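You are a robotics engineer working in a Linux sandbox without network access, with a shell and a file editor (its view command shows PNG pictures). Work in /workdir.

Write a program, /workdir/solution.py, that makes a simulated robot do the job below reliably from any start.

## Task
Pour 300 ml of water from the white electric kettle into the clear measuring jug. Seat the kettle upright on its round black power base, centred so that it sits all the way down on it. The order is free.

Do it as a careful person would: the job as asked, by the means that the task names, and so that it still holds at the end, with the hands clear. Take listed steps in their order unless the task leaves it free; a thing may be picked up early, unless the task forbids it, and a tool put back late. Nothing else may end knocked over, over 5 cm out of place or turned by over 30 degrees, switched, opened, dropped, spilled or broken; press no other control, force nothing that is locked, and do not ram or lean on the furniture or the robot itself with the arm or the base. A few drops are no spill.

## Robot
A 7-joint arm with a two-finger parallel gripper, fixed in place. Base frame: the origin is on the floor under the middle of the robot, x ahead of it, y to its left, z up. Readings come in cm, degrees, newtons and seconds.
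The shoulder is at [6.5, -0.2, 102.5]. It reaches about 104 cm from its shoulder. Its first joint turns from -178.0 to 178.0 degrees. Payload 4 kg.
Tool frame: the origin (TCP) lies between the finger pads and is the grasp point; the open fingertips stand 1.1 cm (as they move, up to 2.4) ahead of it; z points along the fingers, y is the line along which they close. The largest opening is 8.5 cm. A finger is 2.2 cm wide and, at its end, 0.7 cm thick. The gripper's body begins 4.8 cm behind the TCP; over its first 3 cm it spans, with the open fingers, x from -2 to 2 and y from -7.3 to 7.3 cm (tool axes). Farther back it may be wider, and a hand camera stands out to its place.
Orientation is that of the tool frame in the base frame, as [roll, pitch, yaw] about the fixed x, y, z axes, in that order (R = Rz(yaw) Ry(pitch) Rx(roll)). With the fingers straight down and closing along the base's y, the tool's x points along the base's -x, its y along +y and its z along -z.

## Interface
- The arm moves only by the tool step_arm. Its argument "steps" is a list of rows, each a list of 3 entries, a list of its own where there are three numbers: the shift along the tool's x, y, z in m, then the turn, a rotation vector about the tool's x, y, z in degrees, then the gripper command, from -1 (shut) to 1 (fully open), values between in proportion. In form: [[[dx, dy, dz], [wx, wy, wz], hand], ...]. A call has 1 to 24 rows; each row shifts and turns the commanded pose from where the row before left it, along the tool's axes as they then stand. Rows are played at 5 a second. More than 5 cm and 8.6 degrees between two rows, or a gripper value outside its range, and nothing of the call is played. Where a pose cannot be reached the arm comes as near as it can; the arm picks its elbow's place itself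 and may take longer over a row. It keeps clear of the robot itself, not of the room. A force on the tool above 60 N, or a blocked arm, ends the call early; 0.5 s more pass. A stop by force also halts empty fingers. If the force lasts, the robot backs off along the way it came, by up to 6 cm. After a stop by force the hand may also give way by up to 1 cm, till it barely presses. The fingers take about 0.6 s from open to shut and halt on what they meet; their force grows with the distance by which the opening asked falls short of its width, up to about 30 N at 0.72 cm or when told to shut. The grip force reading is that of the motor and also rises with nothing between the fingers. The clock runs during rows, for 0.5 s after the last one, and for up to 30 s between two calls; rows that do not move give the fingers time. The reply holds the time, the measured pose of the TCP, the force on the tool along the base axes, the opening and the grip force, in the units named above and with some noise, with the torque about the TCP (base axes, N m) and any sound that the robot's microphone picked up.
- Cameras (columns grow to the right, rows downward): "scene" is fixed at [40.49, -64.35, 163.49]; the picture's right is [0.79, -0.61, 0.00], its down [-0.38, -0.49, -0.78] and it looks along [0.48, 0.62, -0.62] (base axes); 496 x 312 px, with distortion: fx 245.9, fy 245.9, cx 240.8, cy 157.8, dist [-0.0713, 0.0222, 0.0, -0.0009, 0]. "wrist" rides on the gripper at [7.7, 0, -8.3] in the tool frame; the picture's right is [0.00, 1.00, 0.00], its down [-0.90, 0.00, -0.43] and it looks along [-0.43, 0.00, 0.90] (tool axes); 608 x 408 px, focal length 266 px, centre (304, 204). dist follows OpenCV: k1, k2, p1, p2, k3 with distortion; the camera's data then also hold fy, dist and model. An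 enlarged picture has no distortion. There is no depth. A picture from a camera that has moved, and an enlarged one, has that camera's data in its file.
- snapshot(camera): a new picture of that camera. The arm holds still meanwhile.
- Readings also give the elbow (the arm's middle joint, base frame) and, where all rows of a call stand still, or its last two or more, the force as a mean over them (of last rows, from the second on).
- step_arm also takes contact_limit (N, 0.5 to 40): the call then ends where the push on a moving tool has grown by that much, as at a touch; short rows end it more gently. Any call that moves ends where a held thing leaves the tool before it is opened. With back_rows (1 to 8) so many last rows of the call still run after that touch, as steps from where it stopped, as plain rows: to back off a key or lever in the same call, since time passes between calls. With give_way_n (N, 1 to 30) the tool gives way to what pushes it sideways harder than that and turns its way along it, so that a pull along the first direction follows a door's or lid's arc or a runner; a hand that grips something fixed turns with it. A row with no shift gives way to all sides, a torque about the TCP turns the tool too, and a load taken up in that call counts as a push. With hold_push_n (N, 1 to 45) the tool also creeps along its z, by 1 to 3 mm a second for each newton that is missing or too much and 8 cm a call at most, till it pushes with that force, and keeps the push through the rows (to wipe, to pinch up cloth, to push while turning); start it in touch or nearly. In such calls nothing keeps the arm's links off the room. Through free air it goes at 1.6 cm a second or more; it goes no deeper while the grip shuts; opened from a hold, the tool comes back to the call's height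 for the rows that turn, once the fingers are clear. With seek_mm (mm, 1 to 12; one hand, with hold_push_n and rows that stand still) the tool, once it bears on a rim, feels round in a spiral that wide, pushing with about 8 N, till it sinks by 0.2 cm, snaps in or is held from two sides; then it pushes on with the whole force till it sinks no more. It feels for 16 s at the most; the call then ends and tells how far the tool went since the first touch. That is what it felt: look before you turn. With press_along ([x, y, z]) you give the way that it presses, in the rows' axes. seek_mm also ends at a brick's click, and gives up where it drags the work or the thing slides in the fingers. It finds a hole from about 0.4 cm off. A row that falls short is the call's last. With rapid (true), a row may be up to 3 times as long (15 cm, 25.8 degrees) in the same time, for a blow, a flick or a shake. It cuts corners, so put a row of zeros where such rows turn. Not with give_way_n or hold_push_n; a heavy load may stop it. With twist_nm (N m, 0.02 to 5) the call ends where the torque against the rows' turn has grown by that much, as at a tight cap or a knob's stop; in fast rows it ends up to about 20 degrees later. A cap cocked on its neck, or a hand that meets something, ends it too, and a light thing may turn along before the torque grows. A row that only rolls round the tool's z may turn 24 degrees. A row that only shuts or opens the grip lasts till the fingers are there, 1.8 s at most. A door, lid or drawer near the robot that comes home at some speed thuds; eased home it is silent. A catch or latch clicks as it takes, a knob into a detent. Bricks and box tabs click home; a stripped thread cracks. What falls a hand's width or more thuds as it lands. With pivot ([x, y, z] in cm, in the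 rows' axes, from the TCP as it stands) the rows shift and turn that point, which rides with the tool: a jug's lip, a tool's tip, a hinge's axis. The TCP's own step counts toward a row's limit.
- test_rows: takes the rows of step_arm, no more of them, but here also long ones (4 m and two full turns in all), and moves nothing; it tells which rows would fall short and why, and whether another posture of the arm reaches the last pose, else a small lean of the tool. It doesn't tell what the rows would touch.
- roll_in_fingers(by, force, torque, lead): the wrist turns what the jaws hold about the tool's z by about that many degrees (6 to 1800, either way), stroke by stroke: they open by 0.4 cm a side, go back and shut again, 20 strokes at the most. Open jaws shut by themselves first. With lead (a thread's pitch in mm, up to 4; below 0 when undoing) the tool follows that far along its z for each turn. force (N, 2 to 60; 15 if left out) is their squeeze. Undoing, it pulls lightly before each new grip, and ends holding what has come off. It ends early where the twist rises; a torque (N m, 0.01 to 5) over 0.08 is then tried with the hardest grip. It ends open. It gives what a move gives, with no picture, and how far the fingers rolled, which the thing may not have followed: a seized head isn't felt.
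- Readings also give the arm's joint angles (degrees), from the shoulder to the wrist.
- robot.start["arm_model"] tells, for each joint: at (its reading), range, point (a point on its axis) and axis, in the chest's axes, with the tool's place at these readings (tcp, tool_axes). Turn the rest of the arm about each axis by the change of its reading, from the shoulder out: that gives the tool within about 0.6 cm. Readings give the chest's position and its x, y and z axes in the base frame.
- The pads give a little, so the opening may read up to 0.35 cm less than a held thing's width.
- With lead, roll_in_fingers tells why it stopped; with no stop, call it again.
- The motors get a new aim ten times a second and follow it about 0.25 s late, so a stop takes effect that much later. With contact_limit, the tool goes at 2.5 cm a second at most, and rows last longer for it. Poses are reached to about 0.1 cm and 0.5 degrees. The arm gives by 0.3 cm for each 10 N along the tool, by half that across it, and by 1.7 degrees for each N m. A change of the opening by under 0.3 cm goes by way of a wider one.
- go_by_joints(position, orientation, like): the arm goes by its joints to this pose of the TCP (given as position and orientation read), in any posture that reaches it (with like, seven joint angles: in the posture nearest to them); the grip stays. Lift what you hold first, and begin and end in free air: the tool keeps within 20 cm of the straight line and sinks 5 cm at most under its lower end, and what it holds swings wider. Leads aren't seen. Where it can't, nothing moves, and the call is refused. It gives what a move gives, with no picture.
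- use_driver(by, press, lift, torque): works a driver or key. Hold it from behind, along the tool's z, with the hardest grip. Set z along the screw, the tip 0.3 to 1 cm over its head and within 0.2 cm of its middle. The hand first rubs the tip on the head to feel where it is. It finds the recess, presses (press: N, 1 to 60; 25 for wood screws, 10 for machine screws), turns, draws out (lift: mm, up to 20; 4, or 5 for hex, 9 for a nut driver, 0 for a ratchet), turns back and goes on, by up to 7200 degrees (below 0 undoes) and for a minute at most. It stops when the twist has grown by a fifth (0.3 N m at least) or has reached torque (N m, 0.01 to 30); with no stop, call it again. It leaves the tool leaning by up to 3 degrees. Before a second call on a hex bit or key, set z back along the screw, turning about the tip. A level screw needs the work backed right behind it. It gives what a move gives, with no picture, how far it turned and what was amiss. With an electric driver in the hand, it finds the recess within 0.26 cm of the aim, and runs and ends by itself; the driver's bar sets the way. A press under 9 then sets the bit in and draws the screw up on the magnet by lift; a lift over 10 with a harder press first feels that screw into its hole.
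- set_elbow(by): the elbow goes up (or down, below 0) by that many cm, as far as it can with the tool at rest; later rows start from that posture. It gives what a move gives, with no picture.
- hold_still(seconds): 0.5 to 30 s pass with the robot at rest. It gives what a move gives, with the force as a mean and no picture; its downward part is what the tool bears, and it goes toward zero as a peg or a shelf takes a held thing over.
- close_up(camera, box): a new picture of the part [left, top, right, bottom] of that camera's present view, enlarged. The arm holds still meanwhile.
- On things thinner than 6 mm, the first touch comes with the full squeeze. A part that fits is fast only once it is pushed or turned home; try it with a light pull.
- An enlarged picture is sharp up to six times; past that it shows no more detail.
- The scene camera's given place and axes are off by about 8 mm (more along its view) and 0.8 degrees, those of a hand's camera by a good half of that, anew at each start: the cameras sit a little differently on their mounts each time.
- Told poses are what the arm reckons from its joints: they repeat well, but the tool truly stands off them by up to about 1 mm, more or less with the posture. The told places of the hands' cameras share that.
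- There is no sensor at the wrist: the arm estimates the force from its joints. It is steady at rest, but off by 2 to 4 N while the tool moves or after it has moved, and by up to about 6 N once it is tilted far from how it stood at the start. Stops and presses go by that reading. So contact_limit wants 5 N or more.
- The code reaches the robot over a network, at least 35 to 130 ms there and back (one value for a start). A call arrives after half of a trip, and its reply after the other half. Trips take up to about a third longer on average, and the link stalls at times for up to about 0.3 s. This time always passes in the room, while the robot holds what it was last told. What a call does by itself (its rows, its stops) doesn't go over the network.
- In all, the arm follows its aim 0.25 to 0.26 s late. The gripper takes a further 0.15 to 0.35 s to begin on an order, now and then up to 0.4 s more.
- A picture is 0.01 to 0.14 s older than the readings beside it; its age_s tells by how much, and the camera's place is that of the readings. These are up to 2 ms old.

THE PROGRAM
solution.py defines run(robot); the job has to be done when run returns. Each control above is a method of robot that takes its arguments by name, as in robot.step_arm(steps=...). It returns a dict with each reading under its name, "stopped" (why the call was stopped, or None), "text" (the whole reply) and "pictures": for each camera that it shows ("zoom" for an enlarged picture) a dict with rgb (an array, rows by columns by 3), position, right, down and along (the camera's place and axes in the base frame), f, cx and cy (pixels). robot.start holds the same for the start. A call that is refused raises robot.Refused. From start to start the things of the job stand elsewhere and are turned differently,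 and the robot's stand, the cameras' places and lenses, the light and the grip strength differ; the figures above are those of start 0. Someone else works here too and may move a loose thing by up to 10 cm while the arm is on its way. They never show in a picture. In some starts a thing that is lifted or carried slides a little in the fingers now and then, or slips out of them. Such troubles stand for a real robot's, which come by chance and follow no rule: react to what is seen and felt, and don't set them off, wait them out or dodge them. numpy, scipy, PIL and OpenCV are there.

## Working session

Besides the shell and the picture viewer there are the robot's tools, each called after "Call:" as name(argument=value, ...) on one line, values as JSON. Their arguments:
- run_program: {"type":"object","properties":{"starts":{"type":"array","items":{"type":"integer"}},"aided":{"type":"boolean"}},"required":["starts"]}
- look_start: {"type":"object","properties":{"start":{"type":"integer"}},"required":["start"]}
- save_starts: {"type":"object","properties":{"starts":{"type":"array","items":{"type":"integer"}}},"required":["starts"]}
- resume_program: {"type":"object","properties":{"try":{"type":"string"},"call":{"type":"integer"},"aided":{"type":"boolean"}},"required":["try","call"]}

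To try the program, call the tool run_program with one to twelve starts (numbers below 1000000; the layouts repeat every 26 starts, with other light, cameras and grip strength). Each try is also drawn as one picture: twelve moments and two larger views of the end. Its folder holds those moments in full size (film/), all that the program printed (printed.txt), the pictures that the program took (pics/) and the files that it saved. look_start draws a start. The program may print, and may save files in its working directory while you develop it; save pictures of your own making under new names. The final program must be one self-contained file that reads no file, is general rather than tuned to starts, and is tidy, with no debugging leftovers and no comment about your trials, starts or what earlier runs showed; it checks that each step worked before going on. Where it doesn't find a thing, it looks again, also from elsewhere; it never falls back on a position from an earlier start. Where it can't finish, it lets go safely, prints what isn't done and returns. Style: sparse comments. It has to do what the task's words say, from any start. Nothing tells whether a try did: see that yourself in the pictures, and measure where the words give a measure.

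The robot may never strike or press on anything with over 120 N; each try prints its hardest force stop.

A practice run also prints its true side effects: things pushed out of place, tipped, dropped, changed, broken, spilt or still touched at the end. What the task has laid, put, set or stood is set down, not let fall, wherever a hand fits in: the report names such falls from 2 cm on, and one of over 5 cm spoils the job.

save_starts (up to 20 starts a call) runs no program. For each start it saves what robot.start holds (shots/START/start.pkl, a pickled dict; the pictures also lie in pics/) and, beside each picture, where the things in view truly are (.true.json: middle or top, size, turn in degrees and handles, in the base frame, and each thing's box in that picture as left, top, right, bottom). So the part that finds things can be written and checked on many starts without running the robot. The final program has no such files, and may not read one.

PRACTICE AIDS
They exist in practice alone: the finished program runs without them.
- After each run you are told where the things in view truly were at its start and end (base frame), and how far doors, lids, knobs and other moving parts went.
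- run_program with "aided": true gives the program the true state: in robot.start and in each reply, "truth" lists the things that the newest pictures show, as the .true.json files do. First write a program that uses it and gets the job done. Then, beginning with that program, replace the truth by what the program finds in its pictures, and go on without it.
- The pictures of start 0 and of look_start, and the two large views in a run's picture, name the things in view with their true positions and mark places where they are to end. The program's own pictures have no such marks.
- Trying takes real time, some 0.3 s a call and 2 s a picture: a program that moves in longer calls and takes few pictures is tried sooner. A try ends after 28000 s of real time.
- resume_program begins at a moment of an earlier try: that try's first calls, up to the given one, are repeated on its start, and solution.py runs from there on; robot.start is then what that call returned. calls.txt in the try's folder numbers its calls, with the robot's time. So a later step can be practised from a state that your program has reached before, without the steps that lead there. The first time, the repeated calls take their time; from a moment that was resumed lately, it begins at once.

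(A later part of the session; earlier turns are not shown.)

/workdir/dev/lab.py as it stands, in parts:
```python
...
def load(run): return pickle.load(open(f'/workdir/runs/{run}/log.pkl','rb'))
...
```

```bash
cd /workdir/dev; ls -la; cat p0_head.py p1_kin.py p2_arm.py
```

```text
total 296
drwxr-xr-x 2 agent agent   4096 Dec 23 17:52 .
drwxr-xr-x 7 agent agent   4096 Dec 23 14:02 ..
-rw-r--r-- 1 agent agent   1628 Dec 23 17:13 dbg.py
-rw-r--r-- 1 agent agent   1056 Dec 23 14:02 e1.py
-rw-r--r-- 1 agent agent   2644 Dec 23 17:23 e10.py
-rw-r--r-- 1 agent agent    780 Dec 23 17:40 e11.py
-rw-r--r-- 1 agent agent   1378 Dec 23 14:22 e2.py
-rw-r--r-- 1 agent agent    819 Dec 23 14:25 e3.py
-rw-r--r-- 1 agent agent    853 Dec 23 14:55 e4.py
-rw-r--r-- 1 agent agent    942 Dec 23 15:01 e5.py
-rw-r--r-- 1 agent agent   2100 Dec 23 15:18 e6.py
-rw-r--r-- 1 agent agent   1871 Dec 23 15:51 e7.py
-rw-r--r-- 1 agent agent    823 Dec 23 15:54 e8.py
-rw-r--r-- 1 agent agent   2125 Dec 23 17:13 e9.py
-rw-r--r-- 1 agent agent   2068 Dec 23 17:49 lab.py
-rw-r--r-- 1 agent agent   4893 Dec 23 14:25 lib0.py
-rw-r--r-- 1 agent agent    715 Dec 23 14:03 mont.py
-rw-r--r-- 1 agent agent   1956 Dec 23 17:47 mounts.pkl
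-rw-r--r-- 1 agent agent   2905 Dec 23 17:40 old_arm.py
-rw-r--r-- 1 agent agent   3135 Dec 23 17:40 old_kin.py
-rw-r--r-- 1 agent agent   1968 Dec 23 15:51 p0_head.py
-rw-r--r-- 1 agent agent   2543 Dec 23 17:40 p1_kin.py
-rw-r--r-- 1 agent agent   3041 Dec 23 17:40 p2_arm.py
-rw-r--r-- 1 agent agent   2438 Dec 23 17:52 p3_view.py
-rw-r--r-- 1 agent agent   4088 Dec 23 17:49 p4_fit.py
-rw-r--r-- 1 agent agent   1901 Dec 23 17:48 p5_things.py
-rw-r--r-- 1 agent agent   1773 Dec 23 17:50 p6_tall.py
-rw-r--r-- 1 agent agent 127753 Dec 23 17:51 posts.pkl
-rw-r--r-- 1 agent agent    643 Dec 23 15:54 show.py
-rw-r--r-- 1 agent agent   1440 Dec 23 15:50 t1.py
-rw-r--r-- 1 agent agent    368 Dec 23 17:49 t10.py
-rw-r--r-- 1 agent agent   1083 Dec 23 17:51 t11.py
-rw-r--r-- 1 agent agent    909 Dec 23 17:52 t12.py
-rw-r--r-- 1 agent agent    352 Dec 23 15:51 t2.py
-rw-r--r-- 1 agent agent    734 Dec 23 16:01 t3.py
-rw-r--r-- 1 agent agent    616 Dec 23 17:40 t4.py
-rw-r--r-- 1 agent agent    800 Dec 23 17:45 t5.py
-rw-r--r-- 1 agent agent    888 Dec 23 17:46 t6.py
-rw-r--r-- 1 agent agent   2996 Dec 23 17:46 t7.py
-rw-r--r-- 1 agent agent    796 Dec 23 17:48 t8.py
-rw-r--r-- 1 agent agent    755 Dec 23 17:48 t9.py
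-rw-r--r-- 1 agent agent   1519 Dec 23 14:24 vis0.py
"""Pour 300 ml from the kettle into the measuring jug, then seat the kettle on its base.

Lengths are in cm and angles in degrees, in the robot's base frame.
"""
import cv2
import numpy as np
from scipy.optimize import least_squares
from scipy.spatial.transform import Rotation

UP = np.array([0.0, 0.0, 1.0])
COUNTER = 88.0


class Trouble(Exception):
    """A step did not work."""


def turn(vector):
    return Rotation.from_rotvec(vector, degrees=True).as_matrix()


def turn_of(matrix):
    return Rotation.from_matrix(matrix).as_rotvec(degrees=True)


def level_dir(angle):
    a = np.radians(angle)
    return np.stack([np.cos(a), np.sin(a), np.zeros_like(a)], -1)


def bearing(vector):
    return np.degrees(np.arctan2(vector[1], vector[0]))


def wrap(angle):
    return (angle + 180) % 360 - 180


def pose(position, axes=np.eye(3)):
    out = np.eye(4)
    out[:3, :3], out[:3, 3] = axes, position
    return out


def apply(frame, points):
    return np.asarray(points) @ frame[:3, :3].T + frame[:3, 3]


def shifted(frame, by):
    return pose(frame[:3, 3] + by, frame[:3, :3])


def tool_axes(heading, dip):
    """Fingers point along heading, dip degrees below level, the camera on top."""
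    return turn(heading * UP) @ turn([0, 90 + dip, 0]) @ turn(180 * UP)


def between(a, b, count):
    """count poses on the straight way from a to b, the last being b."""
    t = np.arange(1, count + 1)[:, None] / count
    out = np.tile(np.eye(4), (count, 1, 1))
    out[:, :3, :3] = a[:3, :3] @ turn(t * turn_of(a[:3, :3].T @ b[:3, :3]))
    out[:, :3, 3] = a[:3, 3] + t * (b[:3, 3] - a[:3, 3])
    return out


def densify(start, stops, cm, degrees):
    out = []
    for stop in stops:
        shift = np.linalg.norm(stop[:3, 3] - start[:3, 3])
        angle = np.linalg.norm(turn_of(start[:3, :3].T @ stop[:3, :3]))
        out.extend(between(start, stop, int(np.ceil(max(shift / cm, angle / degrees, 0.01) - 1e-6))))
        start = stop
    return out


class Kinematics:
    """The arm's model; every method works on many postures at once."""

    def __init__(self, start):
        model = start["arm_model"]
        chest = pose(start["chest position"], np.array(start["chest axes"]).T)
        self.at = np.array(model["at"])
        self.low, self.high = np.array(model["range"]).T
        self.points = apply(chest, model["point"])
        self.axes = np.array(model["axis"]) @ chest[:3, :3].T
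        self.tool = chest @ pose(model["tcp"], turn(turn_of(np.array(model["tool_axes"]).T)))
        tool, points = self.forward(np.zeros((1, 7)))
        self.shoulder = np.r_[points[0, 0, :2], points[0, 1, 2]]
        self.upper, self.fore, self.hand = np.diff(np.r_[points[0, 1::2, 2], tool[0, 2, 3]])

    def forward(self, q):
        """Tool poses and the places of the joints."""
        frame = np.tile(np.eye(4), (len(q), 1, 1))
        points = np.empty((len(q), 7, 3))
        for i in range(7):
            points[:, i] = frame[:, :3, :3] @ self.points[i] + frame[:, :3, 3]
            frame[:, :3, :3] = frame[:, :3, :3] @ turn(np.outer(q[:, i] - self.at[i], self.axes[i]))
            frame[:, :3, 3] = points[:, i] - frame[:, :3, :3] @ self.points[i]
        return frame @ self.tool, points

    def inverse(self, poses, bend):
        """Joint angles with the elbow at its highest and the wrist bent up (-1) or down (1)."""
        wrist = poses[:, :3, 3] - self.hand * poses[:, :3, 2] - self.shoulder
        cosine = ((wrist ** 2).sum(1) - self.upper ** 2 - self.fore ** 2) / (2 * self.upper * self.fore)
        elbow = np.arccos(np.clip(cosine, -1, 1))
        swing = np.arctan2(wrist[:, 1], wrist[:, 0])
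        lean = (np.arctan2(np.hypot(wrist[:, 0], wrist[:, 1]), wrist[:, 2])
                - np.arctan2(self.fore * np.sin(elbow), self.upper + self.fore * np.cos(elbow)))
        forearm = Rotation.from_euler("ZY", np.c_[swing, lean + elbow]).as_matrix()
        m = forearm.transpose(0, 2, 1) @ poses[:, :3, :3]
        return np.degrees(np.c_[swing, lean, 0 * lean, elbow, -np.arctan2(bend * m[:, 1, 2], bend * m[:, 0, 2]),
                                bend * np.arccos(np.clip(m[:, 2, 2], -1, 1)),
                                np.arctan2(bend * m[:, 2, 1], bend * m[:, 2, 0])])

    def margin(self, q):
        """Degrees left to the nearest joint limit; a nearly straight elbow counts as one."""
        room = np.minimum(q - self.low, self.high - q)
        room[:, 3] = np.minimum(2 * (self.high[3] - q[:, 3]), q[:, 3] - 15)
        return room.min(1)


class Arm:
    """Moves the tool to absolute poses and keeps track of the commanded one."""

    def __init__(self, robot):
        self.robot = robot
        self.kin = Kinematics(robot.start)
        self.reply = robot.start
        self.aim = self.measured()
        self.grip = 1.0

    def measured(self):
        axes = Rotation.from_euler("xyz", self.reply["orientation"], degrees=True).as_matrix()
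        return pose(self.reply["position"], axes)

    def joints(self):
        return np.array(self.reply["joint angles"], float)

    def rows(self, poses):
        rows, before = [], self.aim
        for after in poses:
            step = np.linalg.inv(before) @ after
            rows.append([(step[:3, 3] / 100).tolist(), turn_of(step[:3, :3]).tolist(), self.grip])
            before = after
        return rows

    def follow(self, stops, cm=4.0, degrees=8.0, settle=0, **options):
        """Go through the stops at so much a row; False if the way was cut short."""
        poses = densify(self.aim, stops, cm, degrees)
        poses += poses[-1:] * settle
        for i in range(0, len(poses), 24):
            part = poses[i:i + 24]
            self.reply = self.robot.step_arm(steps=self.rows(part), **options)
            if self.reply["stopped"] or "out of reach" in self.reply["text"]:
                self.aim = self.measured()
                return False
            self.aim = part[-1]
        return True

    def reachable(self, stops):
        return "every row is in reach" in self.robot.test_rows(steps=self.rows(stops))["text"]

    def fingers(self, opening):
        self.grip = float(np.clip(opening / 4.25 - 1, -1, 1))
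        self.reply = self.robot.step_arm(steps=self.rows([self.aim]))

    def raise_elbow(self):
        top = self.kin.forward(self.kin.inverse(self.aim[None], 1))[1][0, 3]
        if np.linalg.norm(top - self.reply["elbow"]) > 6:
            try:
                self.reply = self.robot.set_elbow(by=max(1.0, float(top[2] - self.reply["elbow"][2])))
            except self.robot.Refused:
                pass

    def travel(self, goal, bend):
        """Take the empty hand to a pose in free air, by joints where rows cannot get there."""
        now, q = self.joints(), self.kin.inverse(goal[None], bend)[0]
        count = int(np.clip(np.abs(q - now).max() / 20 + 1, 1, 22))
        way = self.kin.forward(np.linspace(now, q, count + 1)[1:])[0]
        way[-1] = goal
        way[:, 2, 3] = np.maximum(way[:, 2, 3], min(self.aim[2, 3], goal[2, 3]))
        if self.reachable(way) and self.follow(way) and np.abs(self.joints() - q).max() < 60:
            return True
        try:
            angles = Rotation.from_matrix(goal[:3, :3]).as_euler("xyz", degrees=True)
            self.reply = self.robot.go_by_joints(position=goal[:3, 3].tolist(), orientation=angles.tolist(),
                                                 like=q.tolist())
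        except self.robot.Refused:
            return False
        self.aim = self.measured()
        return not self.reply["stopped"]
```

```bash
cd /workdir/dev; cat p3_view.py p4_fit.py p5_things.py p6_tall.py
```

```text
class View:
    """One picture of the wrist camera; slip is that camera's measured error on its mount."""

    def __init__(self, picture):
        self.rgb = picture["rgb"]
        self.gray = cv2.cvtColor(self.rgb.astype(np.float32), cv2.COLOR_RGB2GRAY)
        self.told = pose(picture["position"], np.array([picture[k] for k in ("right", "down", "along")]).T)
        self.frame = self.told
        self.focal = picture["f"]
        self.centre = np.array([picture["cx"], picture["cy"]]) - 0.5

    def pixels(self, points):
        local = (points - self.frame[:3, 3]) @ self.frame[:3, :3]
        return self.centre + self.focal * local[..., :2] / np.maximum(local[..., 2:], 0.1)

    def shows(self, pixels):
        """Inside the picture and not behind the fingers."""
        across, down = np.moveaxis((pixels - self.centre) / self.focal, -1, 0)
        inside = ((pixels > 2) & (pixels < np.array(self.gray.shape[::-1]) - 3)).all(-1)
        return inside & ((down < 0.1 + 0.5 * np.maximum(0, np.abs(across) - 0.55)) | (np.abs(across) < 0.28))

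    def sample(self, image, pixels):
        return cv2.remap(image, pixels.astype(np.float32), None, cv2.INTER_LINEAR, borderMode=cv2.BORDER_REPLICATE)


CELL = 0.4
GRID = np.stack(np.meshgrid(np.arange(5, 110, CELL), np.arange(-80, 80, CELL)), -1)


def ring_votes(views, radius, height, dark):
    """For each cell of GRID, how well the views show a level circle round it."""
    reach = int(radius / CELL) + 3
    offsets = CELL * (np.arange(-reach, reach + 1) + 1j * np.arange(-reach, reach + 1)[:, None])
    band = np.exp(-((np.abs(offsets) - radius) / CELL) ** 2).astype(np.float32)
    band /= band.sum()
    kernel = band * np.exp(1j * np.angle(offsets) * (1 if dark else 2))
    points = np.dstack([GRID, np.full(GRID.shape[:2], height)])
    field, count = 0, 0
    for view in views:
        pixels = view.pixels(points)
        seen = view.shows(pixels)
        flat = cv2.GaussianBlur(view.sample(cv2.GaussianBlur(view.gray, (0, 0), 0.6), pixels), (0, 0), 0.6)
        rows, columns = np.gradient(flat)
        slope = columns + 1j * rows
        slope /= np.hypot(np.abs(slope), 0.3 * flat + 3 if dark else 1.5)
        field, count = field + seen * (slope if dark else slope ** 2), count + seen
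    votes = sum(cv2.filter2D(part(field), -1, part(kernel)) for part in (np.real, np.imag))
    return votes / (cv2.filter2D(count.astype(np.float32), -1, band) + 1.5)


def unit(vectors):
    return vectors / (np.linalg.norm(vectors, axis=-1, keepdims=True) + 1e-9)


def ring(radius, height, keep=None):
    """Points of a level circle, with the ways along it and out of it."""
    out = level_dir(np.arange(0.0, 360, 4))
    out = out if keep is None else out[keep(out)]
    return np.stack([radius * out + height * UP, np.cross(UP, out), out], 1)


def tube(path, radius, eye):
    """The same for both borders of a round bar, as seen from eye."""
    along = unit(np.gradient(path, axis=0))
    sight = unit(np.cross(along, np.cross(eye - path, along)))
    lean = radius / np.sum(sight * (eye - path), 1, keepdims=True)
    sides = [lean * sight + side * np.sqrt(np.abs(1 - lean ** 2)) * np.cross(along, sight) for side in (1, -1)]
    return np.concatenate([np.stack([path + radius * out, along, out], 1) for out in sides])


def nudged(frame, by):
    return frame @ pose(by[:3], turn(by[3:]))


def edges(view, outline, frame, reach):
    """Where the picture has an edge within reach of each point of an outline.

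    Outlines of black parts point from dark to light; the clear jug's edges may go either way.
    """
    marks, dark = outline(apply(np.linalg.inv(frame), view.frame[:3, 3]))
    pixels = view.pixels(apply(frame, marks[:, 0]))
    seen = view.shows(pixels)
    if seen.sum() < 8:
        return None
    marks, pixels = marks[seen], pixels[seen]
    along, out = (view.pixels(apply(frame, marks[:, 0] + 0.05 * marks[:, i])) - pixels for i in (1, 2))
    normal = unit(along[:, ::-1] * [1, -1])
    normal *= np.sign(np.sum(normal * out, 1, keepdims=True))
    scale = np.median(np.linalg.norm(along, axis=1)) / 0.05
    step = max(0.5, reach * scale / 16)
    offsets = step * np.arange(-20, 21)
    profile = view.sample(cv2.GaussianBlur(view.gray, (0, 0), max(0.6, step)),
                          pixels[:, None] + normal[:, None] * offsets[:, None])
    if dark:
        light = np.maximum(profile.max(1, keepdims=True), 0.4 * np.median(view.gray[::4, ::4]))
        slope = np.gradient(np.maximum(profile / light, 0.33), axis=1) / 0.04
    else:
        slope = np.abs(cv2.blur(np.gradient(profile, axis=1), (1, 3)))
    best = np.argmax((slope * np.exp(-0.5 * (offsets / max(reach * scale, 2)) ** 2))[:, 1:-1], 1) + 1
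    before, peak, after = (slope[np.arange(len(best)), best + i] for i in (-1, 0, 1))
    shift = offsets[best] + step * np.clip((after - before) / (2 * (2 * peak - before - after) + 1e-6), -1, 1)
    weight = np.clip(peak, 0, 1)
    slack = max(0.7, 0.25 * reach * scale)
    return marks[:, 0], pixels + normal * shift[:, None], normal * (weight / slack)[:, None], weight * (np.abs(shift) < 2 * slack)


def fit(views, things, reaches, mount=np.zeros(6)):
    """Lay outlines on the pictures' edges.

    things holds (outline, pose, how far each of its six freedoms may be off); mount is the same for the camera.
    Returns the poses, the share of each outline that met an edge, and the camera's shift.
    """
    spread = np.array([thing[2] for thing in things] + [mount], float)
    cameras = [view.frame for view in views]

    def place(x):
        shifts = x.reshape(-1, 6) * spread
        for view, camera in zip(views, cameras):
            view.frame = nudged(camera, shifts[-1])
        return [nudged(thing[1], shift) for thing, shift in zip(things, shifts)]

    def misfit(x):
        frames = place(x)
        return np.concatenate([x] + [np.sum((view.pixels(apply(frames[i], points)) - found) * normal, 1)
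                                     for view, i, (points, found, normal, _) in pairs])

    x = np.zeros(spread.size)
    for reach in reaches:
        frames = place(x)
        pairs = [(view, i, edges(view, thing[0], frames[i], reach)) for view in views for i, thing in enumerate(things)]
        pairs = [pair for pair in pairs if pair[2]]
        x = least_squares(misfit, x, loss="cauchy", max_nfev=8).x
    shares = [np.mean(np.concatenate([[0.0]] + [pair[2][3] for pair in pairs if pair[1] == i])) for i in range(len(things))]
    return place(x), shares, x[-6:] * mount


HANDLE = CubicSpline([0, 2.3, 4.5, 6.9, 10.6, 14.4, 16.8, 18.9, 20.7], [
    (7.0, 0, 17.82), (9.26, 0, 17.87), (11.34, 0, 17.14), (12.2, 0, 14.98), (12.42, 0, 11.29), (12.61, 0, 7.51),
    (11.98, 0, 5.22), (10.21, 0, 4.16), (8.41, 0, 3.84)])(np.linspace(0.3, 20.5, 44))


def handle_outline(eye):
    marks = tube(HANDLE, 1.05, eye)
    sight = eye - marks[:, 0]
    ahead = np.clip(-np.sum(marks[:, 0, :2] * sight[:, :2], 1) / np.sum(sight[:, :2] ** 2, 1), 0, 1)
    x, y, z = (marks[:, 0] + ahead[:, None] * sight).T
    return marks[(np.hypot(x, y) > 7.9 - 0.085 * z) | (z > 20.5) | (ahead == 0)], True


def kettle_outline(eye):
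    """The kettle stands on its origin with the handle toward x."""
    lid = ring(5.86, 19.7, lambda out: (np.abs(out[:, 0] - 0.175) < 0.775) & (eye[2] > 24))
    return np.concatenate([handle_outline(eye)[0], lid, ring(7.89, 0.1, lambda out: out @ eye > 9)]), True


def base_outline(eye):
    return np.concatenate([ring(8.87, 2.1, lambda out: out @ eye < 8), ring(8.88, 0.1, lambda out: out @ eye > 10)]), True


def contrast(views, outline, frame):
    """How much lighter the pictures are just outside an outline than just inside."""
    gains = []
    for view in views:
        marks = outline(apply(np.linalg.inv(frame), view.frame[:3, 3]))[0]
        pixels = view.pixels(apply(frame, marks[:, None, 0] + marks[:, None, 2] * [[-0.7], [0.7]]))
        inside, outside = view.sample(view.gray, pixels)[view.shows(pixels).all(1)].T
        gains.append((outside - inside) / (outside + inside + 40))
    return np.mean(np.concatenate(gains + [np.zeros(20)]))


def peaks(votes, count):
    votes, found = votes.copy(), []
    for _ in range(count):
        best = np.unravel_index(votes.argmax(), votes.shape)
        found.append((np.r_[GRID[best], COUNTER], votes[best]))
        votes[np.linalg.norm(GRID - GRID[best], axis=-1) < 6] = -1
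    return found


def tall_things(views):
    """Rows of x, y and top for what stands well above the counter, by comparing neighbouring views."""
    heights = np.r_[0, 30, 50, 65, 75, 82, np.arange(COUNTER - 1, COUNTER + 24, 1.2)]
    details = [cv2.GaussianBlur(v.gray, (0, 0), 1) - cv2.GaussianBlur(v.gray, (0, 0), 3) for v in views]
    aims = np.array([apply(view.frame, [0, 0, 90]) for view in views])
    pixels = np.stack(np.meshgrid(*(np.arange(0, n, 2) for n in views[0].gray.shape[::-1])), -1)
    cells = []
    for view, detail, aim in zip(views, details, aims):
        rays = np.dstack([(pixels - view.centre) / view.focal, np.ones(pixels.shape[:2])]) @ view.frame[:3, :3].T
        rays /= np.maximum(-rays[..., 2:], 0.1)
        eye, own, scores = view.frame[:3, 3], detail[::2, ::2], []
        for height in heights:
            total = count = 0
            for i in np.argsort(np.linalg.norm(aims - aim, axis=1))[1:4]:
                there = views[i].pixels(eye + rays * (eye[2] - height))
                other, seen = views[i].sample(details[i], there), views[i].shows(there)
                total += seen * cv2.blur(2 * own * other, (5, 5)) / (cv2.blur(own ** 2 + other ** 2, (5, 5)) + 8)
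                count += seen
            scores.append(total / np.maximum(count, 1.6))
        scores = np.array(scores)
        top = heights[scores.argmax(0)]
        sure = (scores.max(0) > np.maximum(0.45, scores[heights < COUNTER + 5].max(0) + 0.15)) & view.shows(pixels)
        cells.append(np.unique(np.round((eye + rays[sure] * (eye[2] - top[sure, None])) / 2), axis=0))
    cells, counts = np.unique(np.concatenate(cells), axis=0, return_counts=True)
    cells = 2 * cells[counts >= 2][::-1]
    return cells[np.unique(cells[:, :2], axis=0, return_index=True)[1]]
```

```bash
cd /workdir/dev; cat dbg.py lab.py show.py e10.py e11.py
```

```text
import pickle, time
def things(d):
    out={}
    for t in d['truth']: out.setdefault(t['name'],{}).update(t)
    return out
def kettle_truth(d):
    k=things(d)['electric kettle']
    c=np.array(k['centre'])-3.15*level_dir(k['yaw']); c[2]=k['foot_top_z'][0]
    return c,k['yaw']
def jug_truth(d):
    k=things(d)['measuring jug']
    c=np.array(k['centre'])-1.4*level_dir(k['yaw']); c[2]=88
    return c,k['yaw']
def rep(A,tag,sec=0.5):
    r=A.robot.hold_still(seconds=sec); A.reply=r
    k=things(r).get('electric kettle',{}) if 'truth' in r else {}
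    print(tag,r['t'],'F',r['mean force'][2],'w',r['width'],r['grasp_force'],'K',k.get('centre'),k.get('yaw'),k.get('tilt'))
    return r
KPTS={('electric kettle','centre'):[3.15,0,9.8],('electric kettle','handles'):[12.51,0.0,11.3],('kettle lid','centre'):[.34,0.0,19.9],('kettle lid','handles'):[-1.28,0,22.2],('kettle lid','pivot'):[6.16,0,19.9],
 ('kettle switch','centre'):[5.58,-9.64,2.2],('kettle switch','handles'):[5.84,-10.07,2.6],('kettle switch','pivot'):[3.63,-6.26,2.2]}
def kpose(d):
    t=things(d); a=[];b=[]
    for (n,f),p in KPTS.items():
        if n in t and f in t[n]: a.append(p); b.append(np.ravel(t[n][f]))
    if len(a)<4: return None
    a=np.array(a);b=np.array(b); u=a-a.mean(0); v=b-b.mean(0)
    if 'kettle lid' in t: u=np.r_[u,[[0,8,0]]]; v=np.r_[v,[8*np.array(t['kettle lid']['axis'])]]
    R=Rotation.align_vectors(v,u)[0].as_matrix()
    return pose(b.mean(0)-R@a.mean(0),R)
def dpose(T0,T1,at=(12.5,0,11.6)):
    D=np.linalg.inv(T0)@T1
    return 'r %d %d %d'%tuple(np.round(turn_of(D[:3,:3])))+' s %.1f %.1f %.1f'%tuple(apply(D,at)-at)
import pickle,glob,time,json,numpy as np
for f in ('p0_head','p1_kin','p2_arm','p3_view','dbg'): exec(open(f'/workdir/dev/{f}.py').read())
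from show import grid
np.set_printoptions(precision=2,suppress=True,linewidth=170)
def load(run): return pickle.load(open(f'/workdir/runs/{run}/log.pkl','rb'))
def alltruth(L):
    out={}
    for e in L:
        for k,v in things({'truth':e[5]}).items(): out.setdefault(k,{}).update(v)
    return {'truth':list(out.values())}
SURV=['019_start%d'%s for s in (38,45,46,49,6,15,10,1)]
exec(open('/workdir/dev/p4_fit.py').read())
from scipy.interpolate import CubicSpline
def draw(view,items,box=None,k=3):
    im=cv2.resize((255*(view.rgb/255.)**0.7).astype(np.uint8),None,fx=k,fy=k,interpolation=cv2.INTER_CUBIC); P=[]
    for outline,frame in items:
        m,_=outline(apply(np.linalg.inv(frame),view.frame[:3,3])); px=(view.pixels(apply(frame,m[:,0]))+.5)*k-.5; P.append(px)
        for p in px:
            if np.abs(p).max()<1e4: cv2.circle(im,(int(p[0]*8),int(p[1]*8)),8,(255,0,0),-1,cv2.LINE_AA,3)
    P=np.concatenate(P); lo=np.maximum(P.min(0)-20*k,0).astype(int); hi=(P.max(0)+20*k).astype(int)
    return im[lo[1]:hi[1],lo[0]:hi[0]]
def ktrue(tr):
    c,yaw=kettle_truth(tr); T=kpose(tr)
    if T is not None: c=np.r_[T[:2,3],88]; yaw=bearing(T[:3,0])
    return pose(c,turn(yaw*UP))
exec(open('/workdir/dev/p5_things.py').read())
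exec(open('/workdir/dev/p6_tall.py').read())
def topmap(V,posts,extra=()):
    P=np.dstack([GRID,np.full(GRID.shape[:2],88.)]); acc=[]
    for v in V:
        px=v.pixels(P); im=v.sample(v.rgb,px).astype(float); im[~v.shows(px)]=np.nan; acc.append(im)
    import warnings; warnings.simplefilter('ignore')
    im=np.nan_to_num(np.nanmedian(acc,0)).astype(np.uint8); im=cv2.resize(im,None,fx=1.5,fy=1.5)
    f=lambda p:(int((p[0]-5)/CELL*1.5),int((p[1]+80)/CELL*1.5))
    for p in posts: cv2.circle(im,f(p),2,(0,160,0) if p[2]<97 else (0,0,255) if p[2]<103 else (255,0,0),-1)
    for a,b,c in extra: cv2.line(im,f(a),f(b),c,2)
    return np.ascontiguousarray(im.transpose(1,0,2)[::-1,::-1])
import pickle,sys,numpy as np
from PIL import Image,ImageDraw
def grid(items,cols,scale,out='/workdir/pics/m.png'):
    w=int(max(i.shape[1] for _,i in items)*scale);h=int(max(i.shape[0] for _,i in items)*scale)
    M=Image.new('RGB',(w*cols,h*((len(items)+cols-1)//cols)))
    for i,(t,a) in enumerate(items):
        im=Image.fromarray(a);k=min(w/im.width,h/im.height);im=im.resize((int(im.width*k),int(im.height*k)),Image.LANCZOS)
        ImageDraw.Draw(im).text((3,3),str(t),fill=(255,0,0));M.paste(im,((i%cols)*w,(i//cols)*h))
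    M.save(out)
def logs(run): return {e[0]:e for e in pickle.load(open(f'/workdir/runs/{run}/log.pkl','rb'))}
CONF=((9.2,11.3,0.9,0),(9.2,11.3,1.8,0),(9.2,11.3,1.3,8))
def run(robot):
    A=Arm(robot); log=[]
    def K():
        A.reply=robot.hold_still(seconds=0.6); return kpose(A.reply)
    def shot(tag,cams=('wrist',)):
        for c in cams:
            r=robot.snapshot(camera=c); log.append((tag,r['pictures'][c],A.reply['position'],A.reply['orientation'],A.reply['joint angles'],r['truth'],A.reply['width']))
    A.fingers(0); print('grip',A.reply['grasp_force']); A.fingers(8.5)
    c,yaw=kettle_truth(A.reply); b=bearing(c-[6,0,0])
    A.travel(pose(c+42*UP-3*level_dir(b),tool_axes(b,62))); shot('k')
    home=K(); first=True
    try:
      for gu,gz,deep,dip in CONF:
        T=K(); c=T[:3,3]; yaw=bearing(T[:3,0]); b=bearing(c-[6,0,0])
        if T[2,2]<0.99: return
        s=1 if abs(wrap(yaw+90-b))<90 else -1
        z=s*np.array([0,np.cos(np.radians(dip)),0])-np.sin(np.radians(dip))*UP; x=np.array([1.,0,0])
        g=T@pose(np.array([gu,0,gz])+deep*z,np.c_[x,np.cross(z,x),z])
        if first: print(A.travel(shifted(g,-9*g[:3,2]+22*UP))); first=False
        A.grip=0.2
        A.follow([shifted(g,-9*g[:3,2])]); shot('pre',('wrist','scene')); ok=A.follow([g],cm=1.5,contact_limit=8)
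        T1=K(); print('==',gu,gz,deep,dip,ok,'moved',dpose(T,T1),A.reply['joint angles'])
        A.fingers(8.5); T1=K(); H0=np.linalg.inv(A.measured())@T1; print(' open',A.reply['width'],A.reply['grasp_force'],dpose(T,T1))
        def say(t):
            H=np.linalg.inv(A.measured())@K(); print(' ',t,A.reply['width'],A.reply['mean force'][2],dpose(H0,H,(10,0,17))); return H
        def bad(H): return np.abs(turn_of((np.linalg.inv(H0)@H)[:3,:3])[[0,2]]).max()>18
        g=A.aim; A.follow([shifted(g,7*UP)],cm=0.8); H=say('up')
        if not bad(H):
            A.follow([shifted(T,6*UP)@np.linalg.inv(H)],cm=1,degrees=3); H=say('level'); shot('level',('wrist','scene'))
        if not bad(H):
            tilted=shifted(T,18*UP)@pose([0,0,0],turn([0,-64,0]))
            A.follow([shifted(T,16*UP)@np.linalg.inv(H),tilted@np.linalg.inv(H0)],cm=2,degrees=4); say('tilt')
            A.follow([shifted(T,16*UP)@np.linalg.inv(H),shifted(home,4*UP)@np.linalg.inv(H)],cm=2,degrees=4); H=say('back')
        A.follow([shifted(home,1.5*UP)@np.linalg.inv(H)],cm=1,degrees=3); H=say('hover')
        A.follow([shifted(home,-0.5*UP)@np.linalg.inv(H)],cm=0.4,degrees=3); say('down')
        A.fingers(5); A.follow([K()@np.linalg.inv(H0)],cm=1,degrees=3); T2=K(); A.follow([shifted(A.aim,-9*A.aim[:3,2])],cm=1.5); T3=K()
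        print('  release',dpose(home,T2,(0,0,0)),'| away',dpose(T2,T3,(0,0,0)))
    finally: pickle.dump(log,open('log.pkl','wb'))
def run(robot):
    A=Arm(robot); log=[('start',p,A.reply['position'],A.reply['orientation'],A.reply['joint angles'],A.reply['truth'],8.5) for p in robot.start['pictures'].values()]
    def shot(tag,target=None,rad=0):
        r=robot.snapshot(camera='wrist'); p=r['pictures']['wrist']
        log.append((tag,p,A.reply['position'],A.reply['orientation'],A.reply['joint angles'],r['truth'],A.reply['width']))
    S=A.kin.shoulder*[1,1,0]
    try:
        for b,r,z,dip in [(b,25,133,64) for b in (55,35,15,-5,-25,-45)]+[(b,38,133,42) for b in (-35,-15,5,25,45)]:
            ok=A.travel(pose(S+r*level_dir(float(b))+z*UP,tool_axes(b,dip)),1); shot('s%d_%d'%(dip,b))
        print(ok,A.reply['t'],A.reply['joint angles'])
    finally:
        pickle.dump(log,open('log.pkl','wb'))
```

View /workdir/start0/pics/000_scene.png

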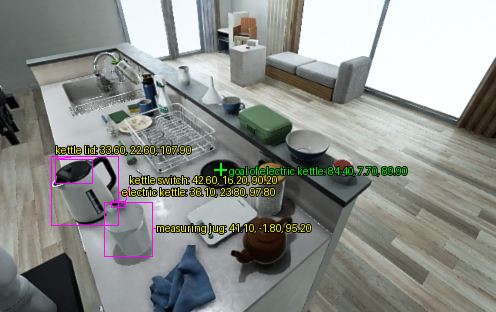

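```bash
cd /workdir/dev; cat t5.py t8.py t9.py t7.py; ls /workdir/runs; python3 - <<'E'
import pickle
d=pickle.load(open('/workdir/shots/0/start.pkl','rb'))
print(d['arm_model']['range'])
import json
for t in json.load(open('/workdir/shots/0/pics/000_scene.true.json')) if False else []: print(t)
E
ls /workdir/shots/0 /workdir/shots/0/pics
```

```text
exec(open('lab.py').read())
def peaks(m,n=3):
    m=m.copy();out=[]
    for i in range(n):
        k=np.unravel_index(m.argmax(),m.shape); out.append((GRID[k],m[k])); m[np.linalg.norm(GRID-GRID[k],axis=-1)<7]=-1
    return out
for run in SURV:
    L=load(run); V=[View(e[1]) for e in L[2:]]; tr=alltruth(L); t=time.time()
    c,yaw=kettle_truth(tr); J,_=jug_truth(tr); B=np.array(things(tr)['kettle base']['top'])
    maps={'K':(ring_votes(V,6.1,107.8,True),c),'B':(ring_votes(V,8.95,89.8,True),B),'Jr':(ring_votes(V,5.9,102.5,False),J),'Jb':(ring_votes(V,4.7,88.2,False),J)}
    maps['J']=(maps['Jr'][0]+cv2.dilate(maps['Jb'][0],np.ones((3,3))),J)
    print(run,round(time.time()-t,1))
    for k,(m,p) in maps.items(): print('  ',k,' | '.join('%s %.2f'%(np.round(x-p[:2],1),v) for x,v in peaks(m)))
exec(open('lab.py').read())
M=pickle.load(open('mounts.pkl','rb'))
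for run in SURV:
    L=load(run); V=[View(e[1]) for e in L if 'dist' not in e[1]]; tr=alltruth(L); t=time.time()
    T=ktrue(tr); B=np.array(things(tr)['kettle base']['top'])
    k=peaks(ring_votes(V,5.86,107.7,True),1)[0]; b=peaks(ring_votes(V,8.87,89.7,True),1)[0]
    sc=[contrast(V,handle_outline,pose(k[0],turn(a*UP))) for a in range(0,360,5)]; a=5*np.argmax(sc)
    t1=time.time()
    (K,Bf),sh,m=fit(V,[(kettle_outline,pose(k[0],turn(a*UP)),[1,1,0,0,0,5]),(base_outline,pose(b[0]),[1,1,.3,3,3,0])],(1.5,.8,.4,.3),np.array([.3,.3,.3,.25,.25,.25]))
    print(run,'%.1f %.1f'%(t1-t,time.time()-t1),'%.2f %.2f'%(max(sc),np.median(sc)),'K',dpose(T,K,(0,0,0)),'B',apply(Bf,[0,0,1.7])-B,turn_of(Bf[:3,:3]),np.array(sh),m-M[run])
exec(open('lab.py').read())
M=pickle.load(open('mounts.pkl','rb')); ims=[]
for s in (12,19,20,0,4,6,10,23):
    run='013_start%d'%s; L=load(run); V=[View(e[1]) for e in L if e[0] in('base','basez','over','jug','kettle')]; tr=alltruth(L)
    for v in V: v.frame=nudged(v.frame,M[run])
    B=np.array(things(tr)['kettle base']['top']); b=peaks(ring_votes(V,8.87,89.7,True),1)[0]
    for W in (V,V[2:3]):
        (Bf,),sh,m=fit(W,[(base_outline,pose(b[0]),[1,1,1,8,8,0])],(1.5,1.5,.8,.8,.4,.3,.2))
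        print(run,'B',apply(Bf,[0,0,1.7])-B,turn_of(Bf[:3,:3]),np.array(sh),Bf[2,3])
    if s in(12,19,20): ims.append((s,draw(V[2],[(base_outline,Bf)],k=2))); ims.append((s,V[1].rgb))
grid([ims[i] for i in (0,2,4,1,3,5)],3,500/max(i.shape[1] for _,i in ims))
exec(open('lab.py').read())
from scipy.sparse import lil_matrix
names='tr lidr lidz footr footz br1 bz1 br2 bz2'.split()
ctrl0=np.array([(7.0,17.95),(9.3,18.1),(11.4,17.2),(12.3,15),(12.55,11.3),(12.75,7.5),(12,5.2),(10.2,4.2),(8.4,3.9)])
S0=np.r_[1.08,5.95,19.9,7.7,0.1,8.95,2.3,8.95,0.1,np.zeros(9)]
SIG=np.r_[.2,.3,.5,.3,.05,.3,.3,.3,.05,np.full(9,.4)]
nrm=unit(np.gradient(ctrl0,axis=0))[:,::-1]*[1,-1]
def path(S):
    c=ctrl0+S[9:,None]*nrm; s=np.r_[0,np.cumsum(np.linalg.norm(np.diff(ctrl0,axis=0),axis=1))]; p=CubicSpline(s,c)(np.linspace(0.3,s[-1]-.2,44)); return np.c_[p[:,0],0*p[:,0],p[:,1]]
def marks(kind,S,eye):
    if kind=='K':
        m=np.concatenate([tube(path(S),S[0],eye),ring(S[1],S[2]),ring(S[3],S[4])]); n=len(m)-180
        d=eye-m[:,0]; t=np.clip(-(m[:,0,:2]*d[:,:2]).sum(1)/(d[:,:2]**2).sum(1),0,1); p=m[:,0]+t[:,None]*d
        keep=~((np.hypot(p[:,0],p[:,1])<7.9-0.085*p[:,2])&(p[:,2]<20.5)&(t>0))
        keep[n:n+90]=(eye[2]>24)&(m[n:n+90,2,0]>-0.6)&(m[n:n+90,2,0]<0.95)
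        keep[n+90:]=m[n+90:,2]@eye>9
        return m,keep
    m=np.concatenate([ring(S[5],S[6]),ring(S[7],S[8])]); f=m[:,2]@eye
    return m,np.r_[f[:90]<8,f[90:]>10]
obs=[];starts=[]
for run in sorted(glob.glob('/workdir/runs/01[389]_*')):
    run=run.split('/')[-1]; L=load(run)
    if run[:3]=='018': L=[L[0],L[1]]
    tr=alltruth(L); T=ktrue(tr); b=things(tr).get('kettle base',{}).get('top')
    for e in L:
        if 'dist' in e[1] or e[0] in('pre2','pre3'): continue
        obs.append((len(starts),View(e[1]),'K',T))
        if b and abs(b[2]-89.7)<.05 and run[:3]!='018': obs.append((len(starts),View(e[1]),'B',pose([b[0],b[1],88])))
    starts.append(run)
x=np.zeros(18+6*len(starts)); MS=np.array([.35,.35,.35,.35,.35,.35])
for reach in (1.2,.6,.35,.25,.25):
    S=S0+x[:18]*SIG; P=[]
    for i,v,kind,T in obs:
        v.frame=nudged(v.told,x[18+6*i:24+6*i]*MS); eye=apply(np.linalg.inv(T),v.frame[:3,3]); m,keep=marks(kind,S,eye)
        keep&=v.shows(v.pixels(apply(T,m[:,0])))
        r=edges(v,lambda e:(m[keep],True),T,reach)
        if r and (kind=='K' or np.mean(r[3])>.4): P.append((i,v,kind,T,eye,keep,r))
    def res(x):
        S=S0+x[:18]*SIG; out=[x]
        for i,v,kind,T,eye,keep,r in P:
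            v.frame=nudged(v.told,x[18+6*i:24+6*i]*MS); m,_=marks(kind,S,eye)
            out.append(np.sum((v.pixels(apply(T,m[keep,0]))-r[1])*r[2],1))
        return np.concatenate(out)
    n=len(res(x)); sp=lil_matrix((n,len(x)),dtype=int); sp[:len(x)]=np.eye(len(x)); k=len(x)
    for p in P: m=len(p[6][0]); sp[k:k+m,:18]=1; sp[k:k+m,18+6*p[0]:24+6*p[0]]=1; k+=m
    x=least_squares(res,x,loss='cauchy',jac_sparsity=sp,max_nfev=8).x
    S=S0+x[:18]*SIG; print(reach,dict(zip(names,np.round(S,2).tolist())),np.median(np.abs(res(x))))
print((ctrl0+S[9:,None]*nrm).round(2).tolist())
M={r:x[18+6*i:24+6*i]*MS for i,r in enumerate(starts)}
for r,m in M.items(): print(r,m)
print(np.std(list(M.values()),0),np.mean(list(M.values()),0)); pickle.dump(M,open('mounts.pkl','wb'))
003_start0
004_start22
005_start5
006_start18
007_start3
008_start3
009_start23
010_start12
011_start12
012_start12
013_start0
013_start10
013_start12
013_start19
013_start20
013_start23
013_start4
013_start6
014_start0
014_start23
014_start4
015_start23
015_start4
016_start23
016_start4
017_start23
017_start4
018_start2
018_start28
018_start54
018_start80
019_start1
019_start10
019_start15
019_start38
019_start45
019_start46
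019_start49
019_start6
[[-175.0, 175.0], [-126.0, 126.0], [-175.0, 175.0], [2.0, 145.0], [-175.0, 175.0], [-117.0, 117.0], [-175.0, 175.0]]
/workdir/shots/0:
pics
start.pkl

/workdir/shots/0/pics:
000_scene.json
000_scene.png
000_scene.true.json
000_wrist.json
000_wrist.png
000_wrist.true.json
```

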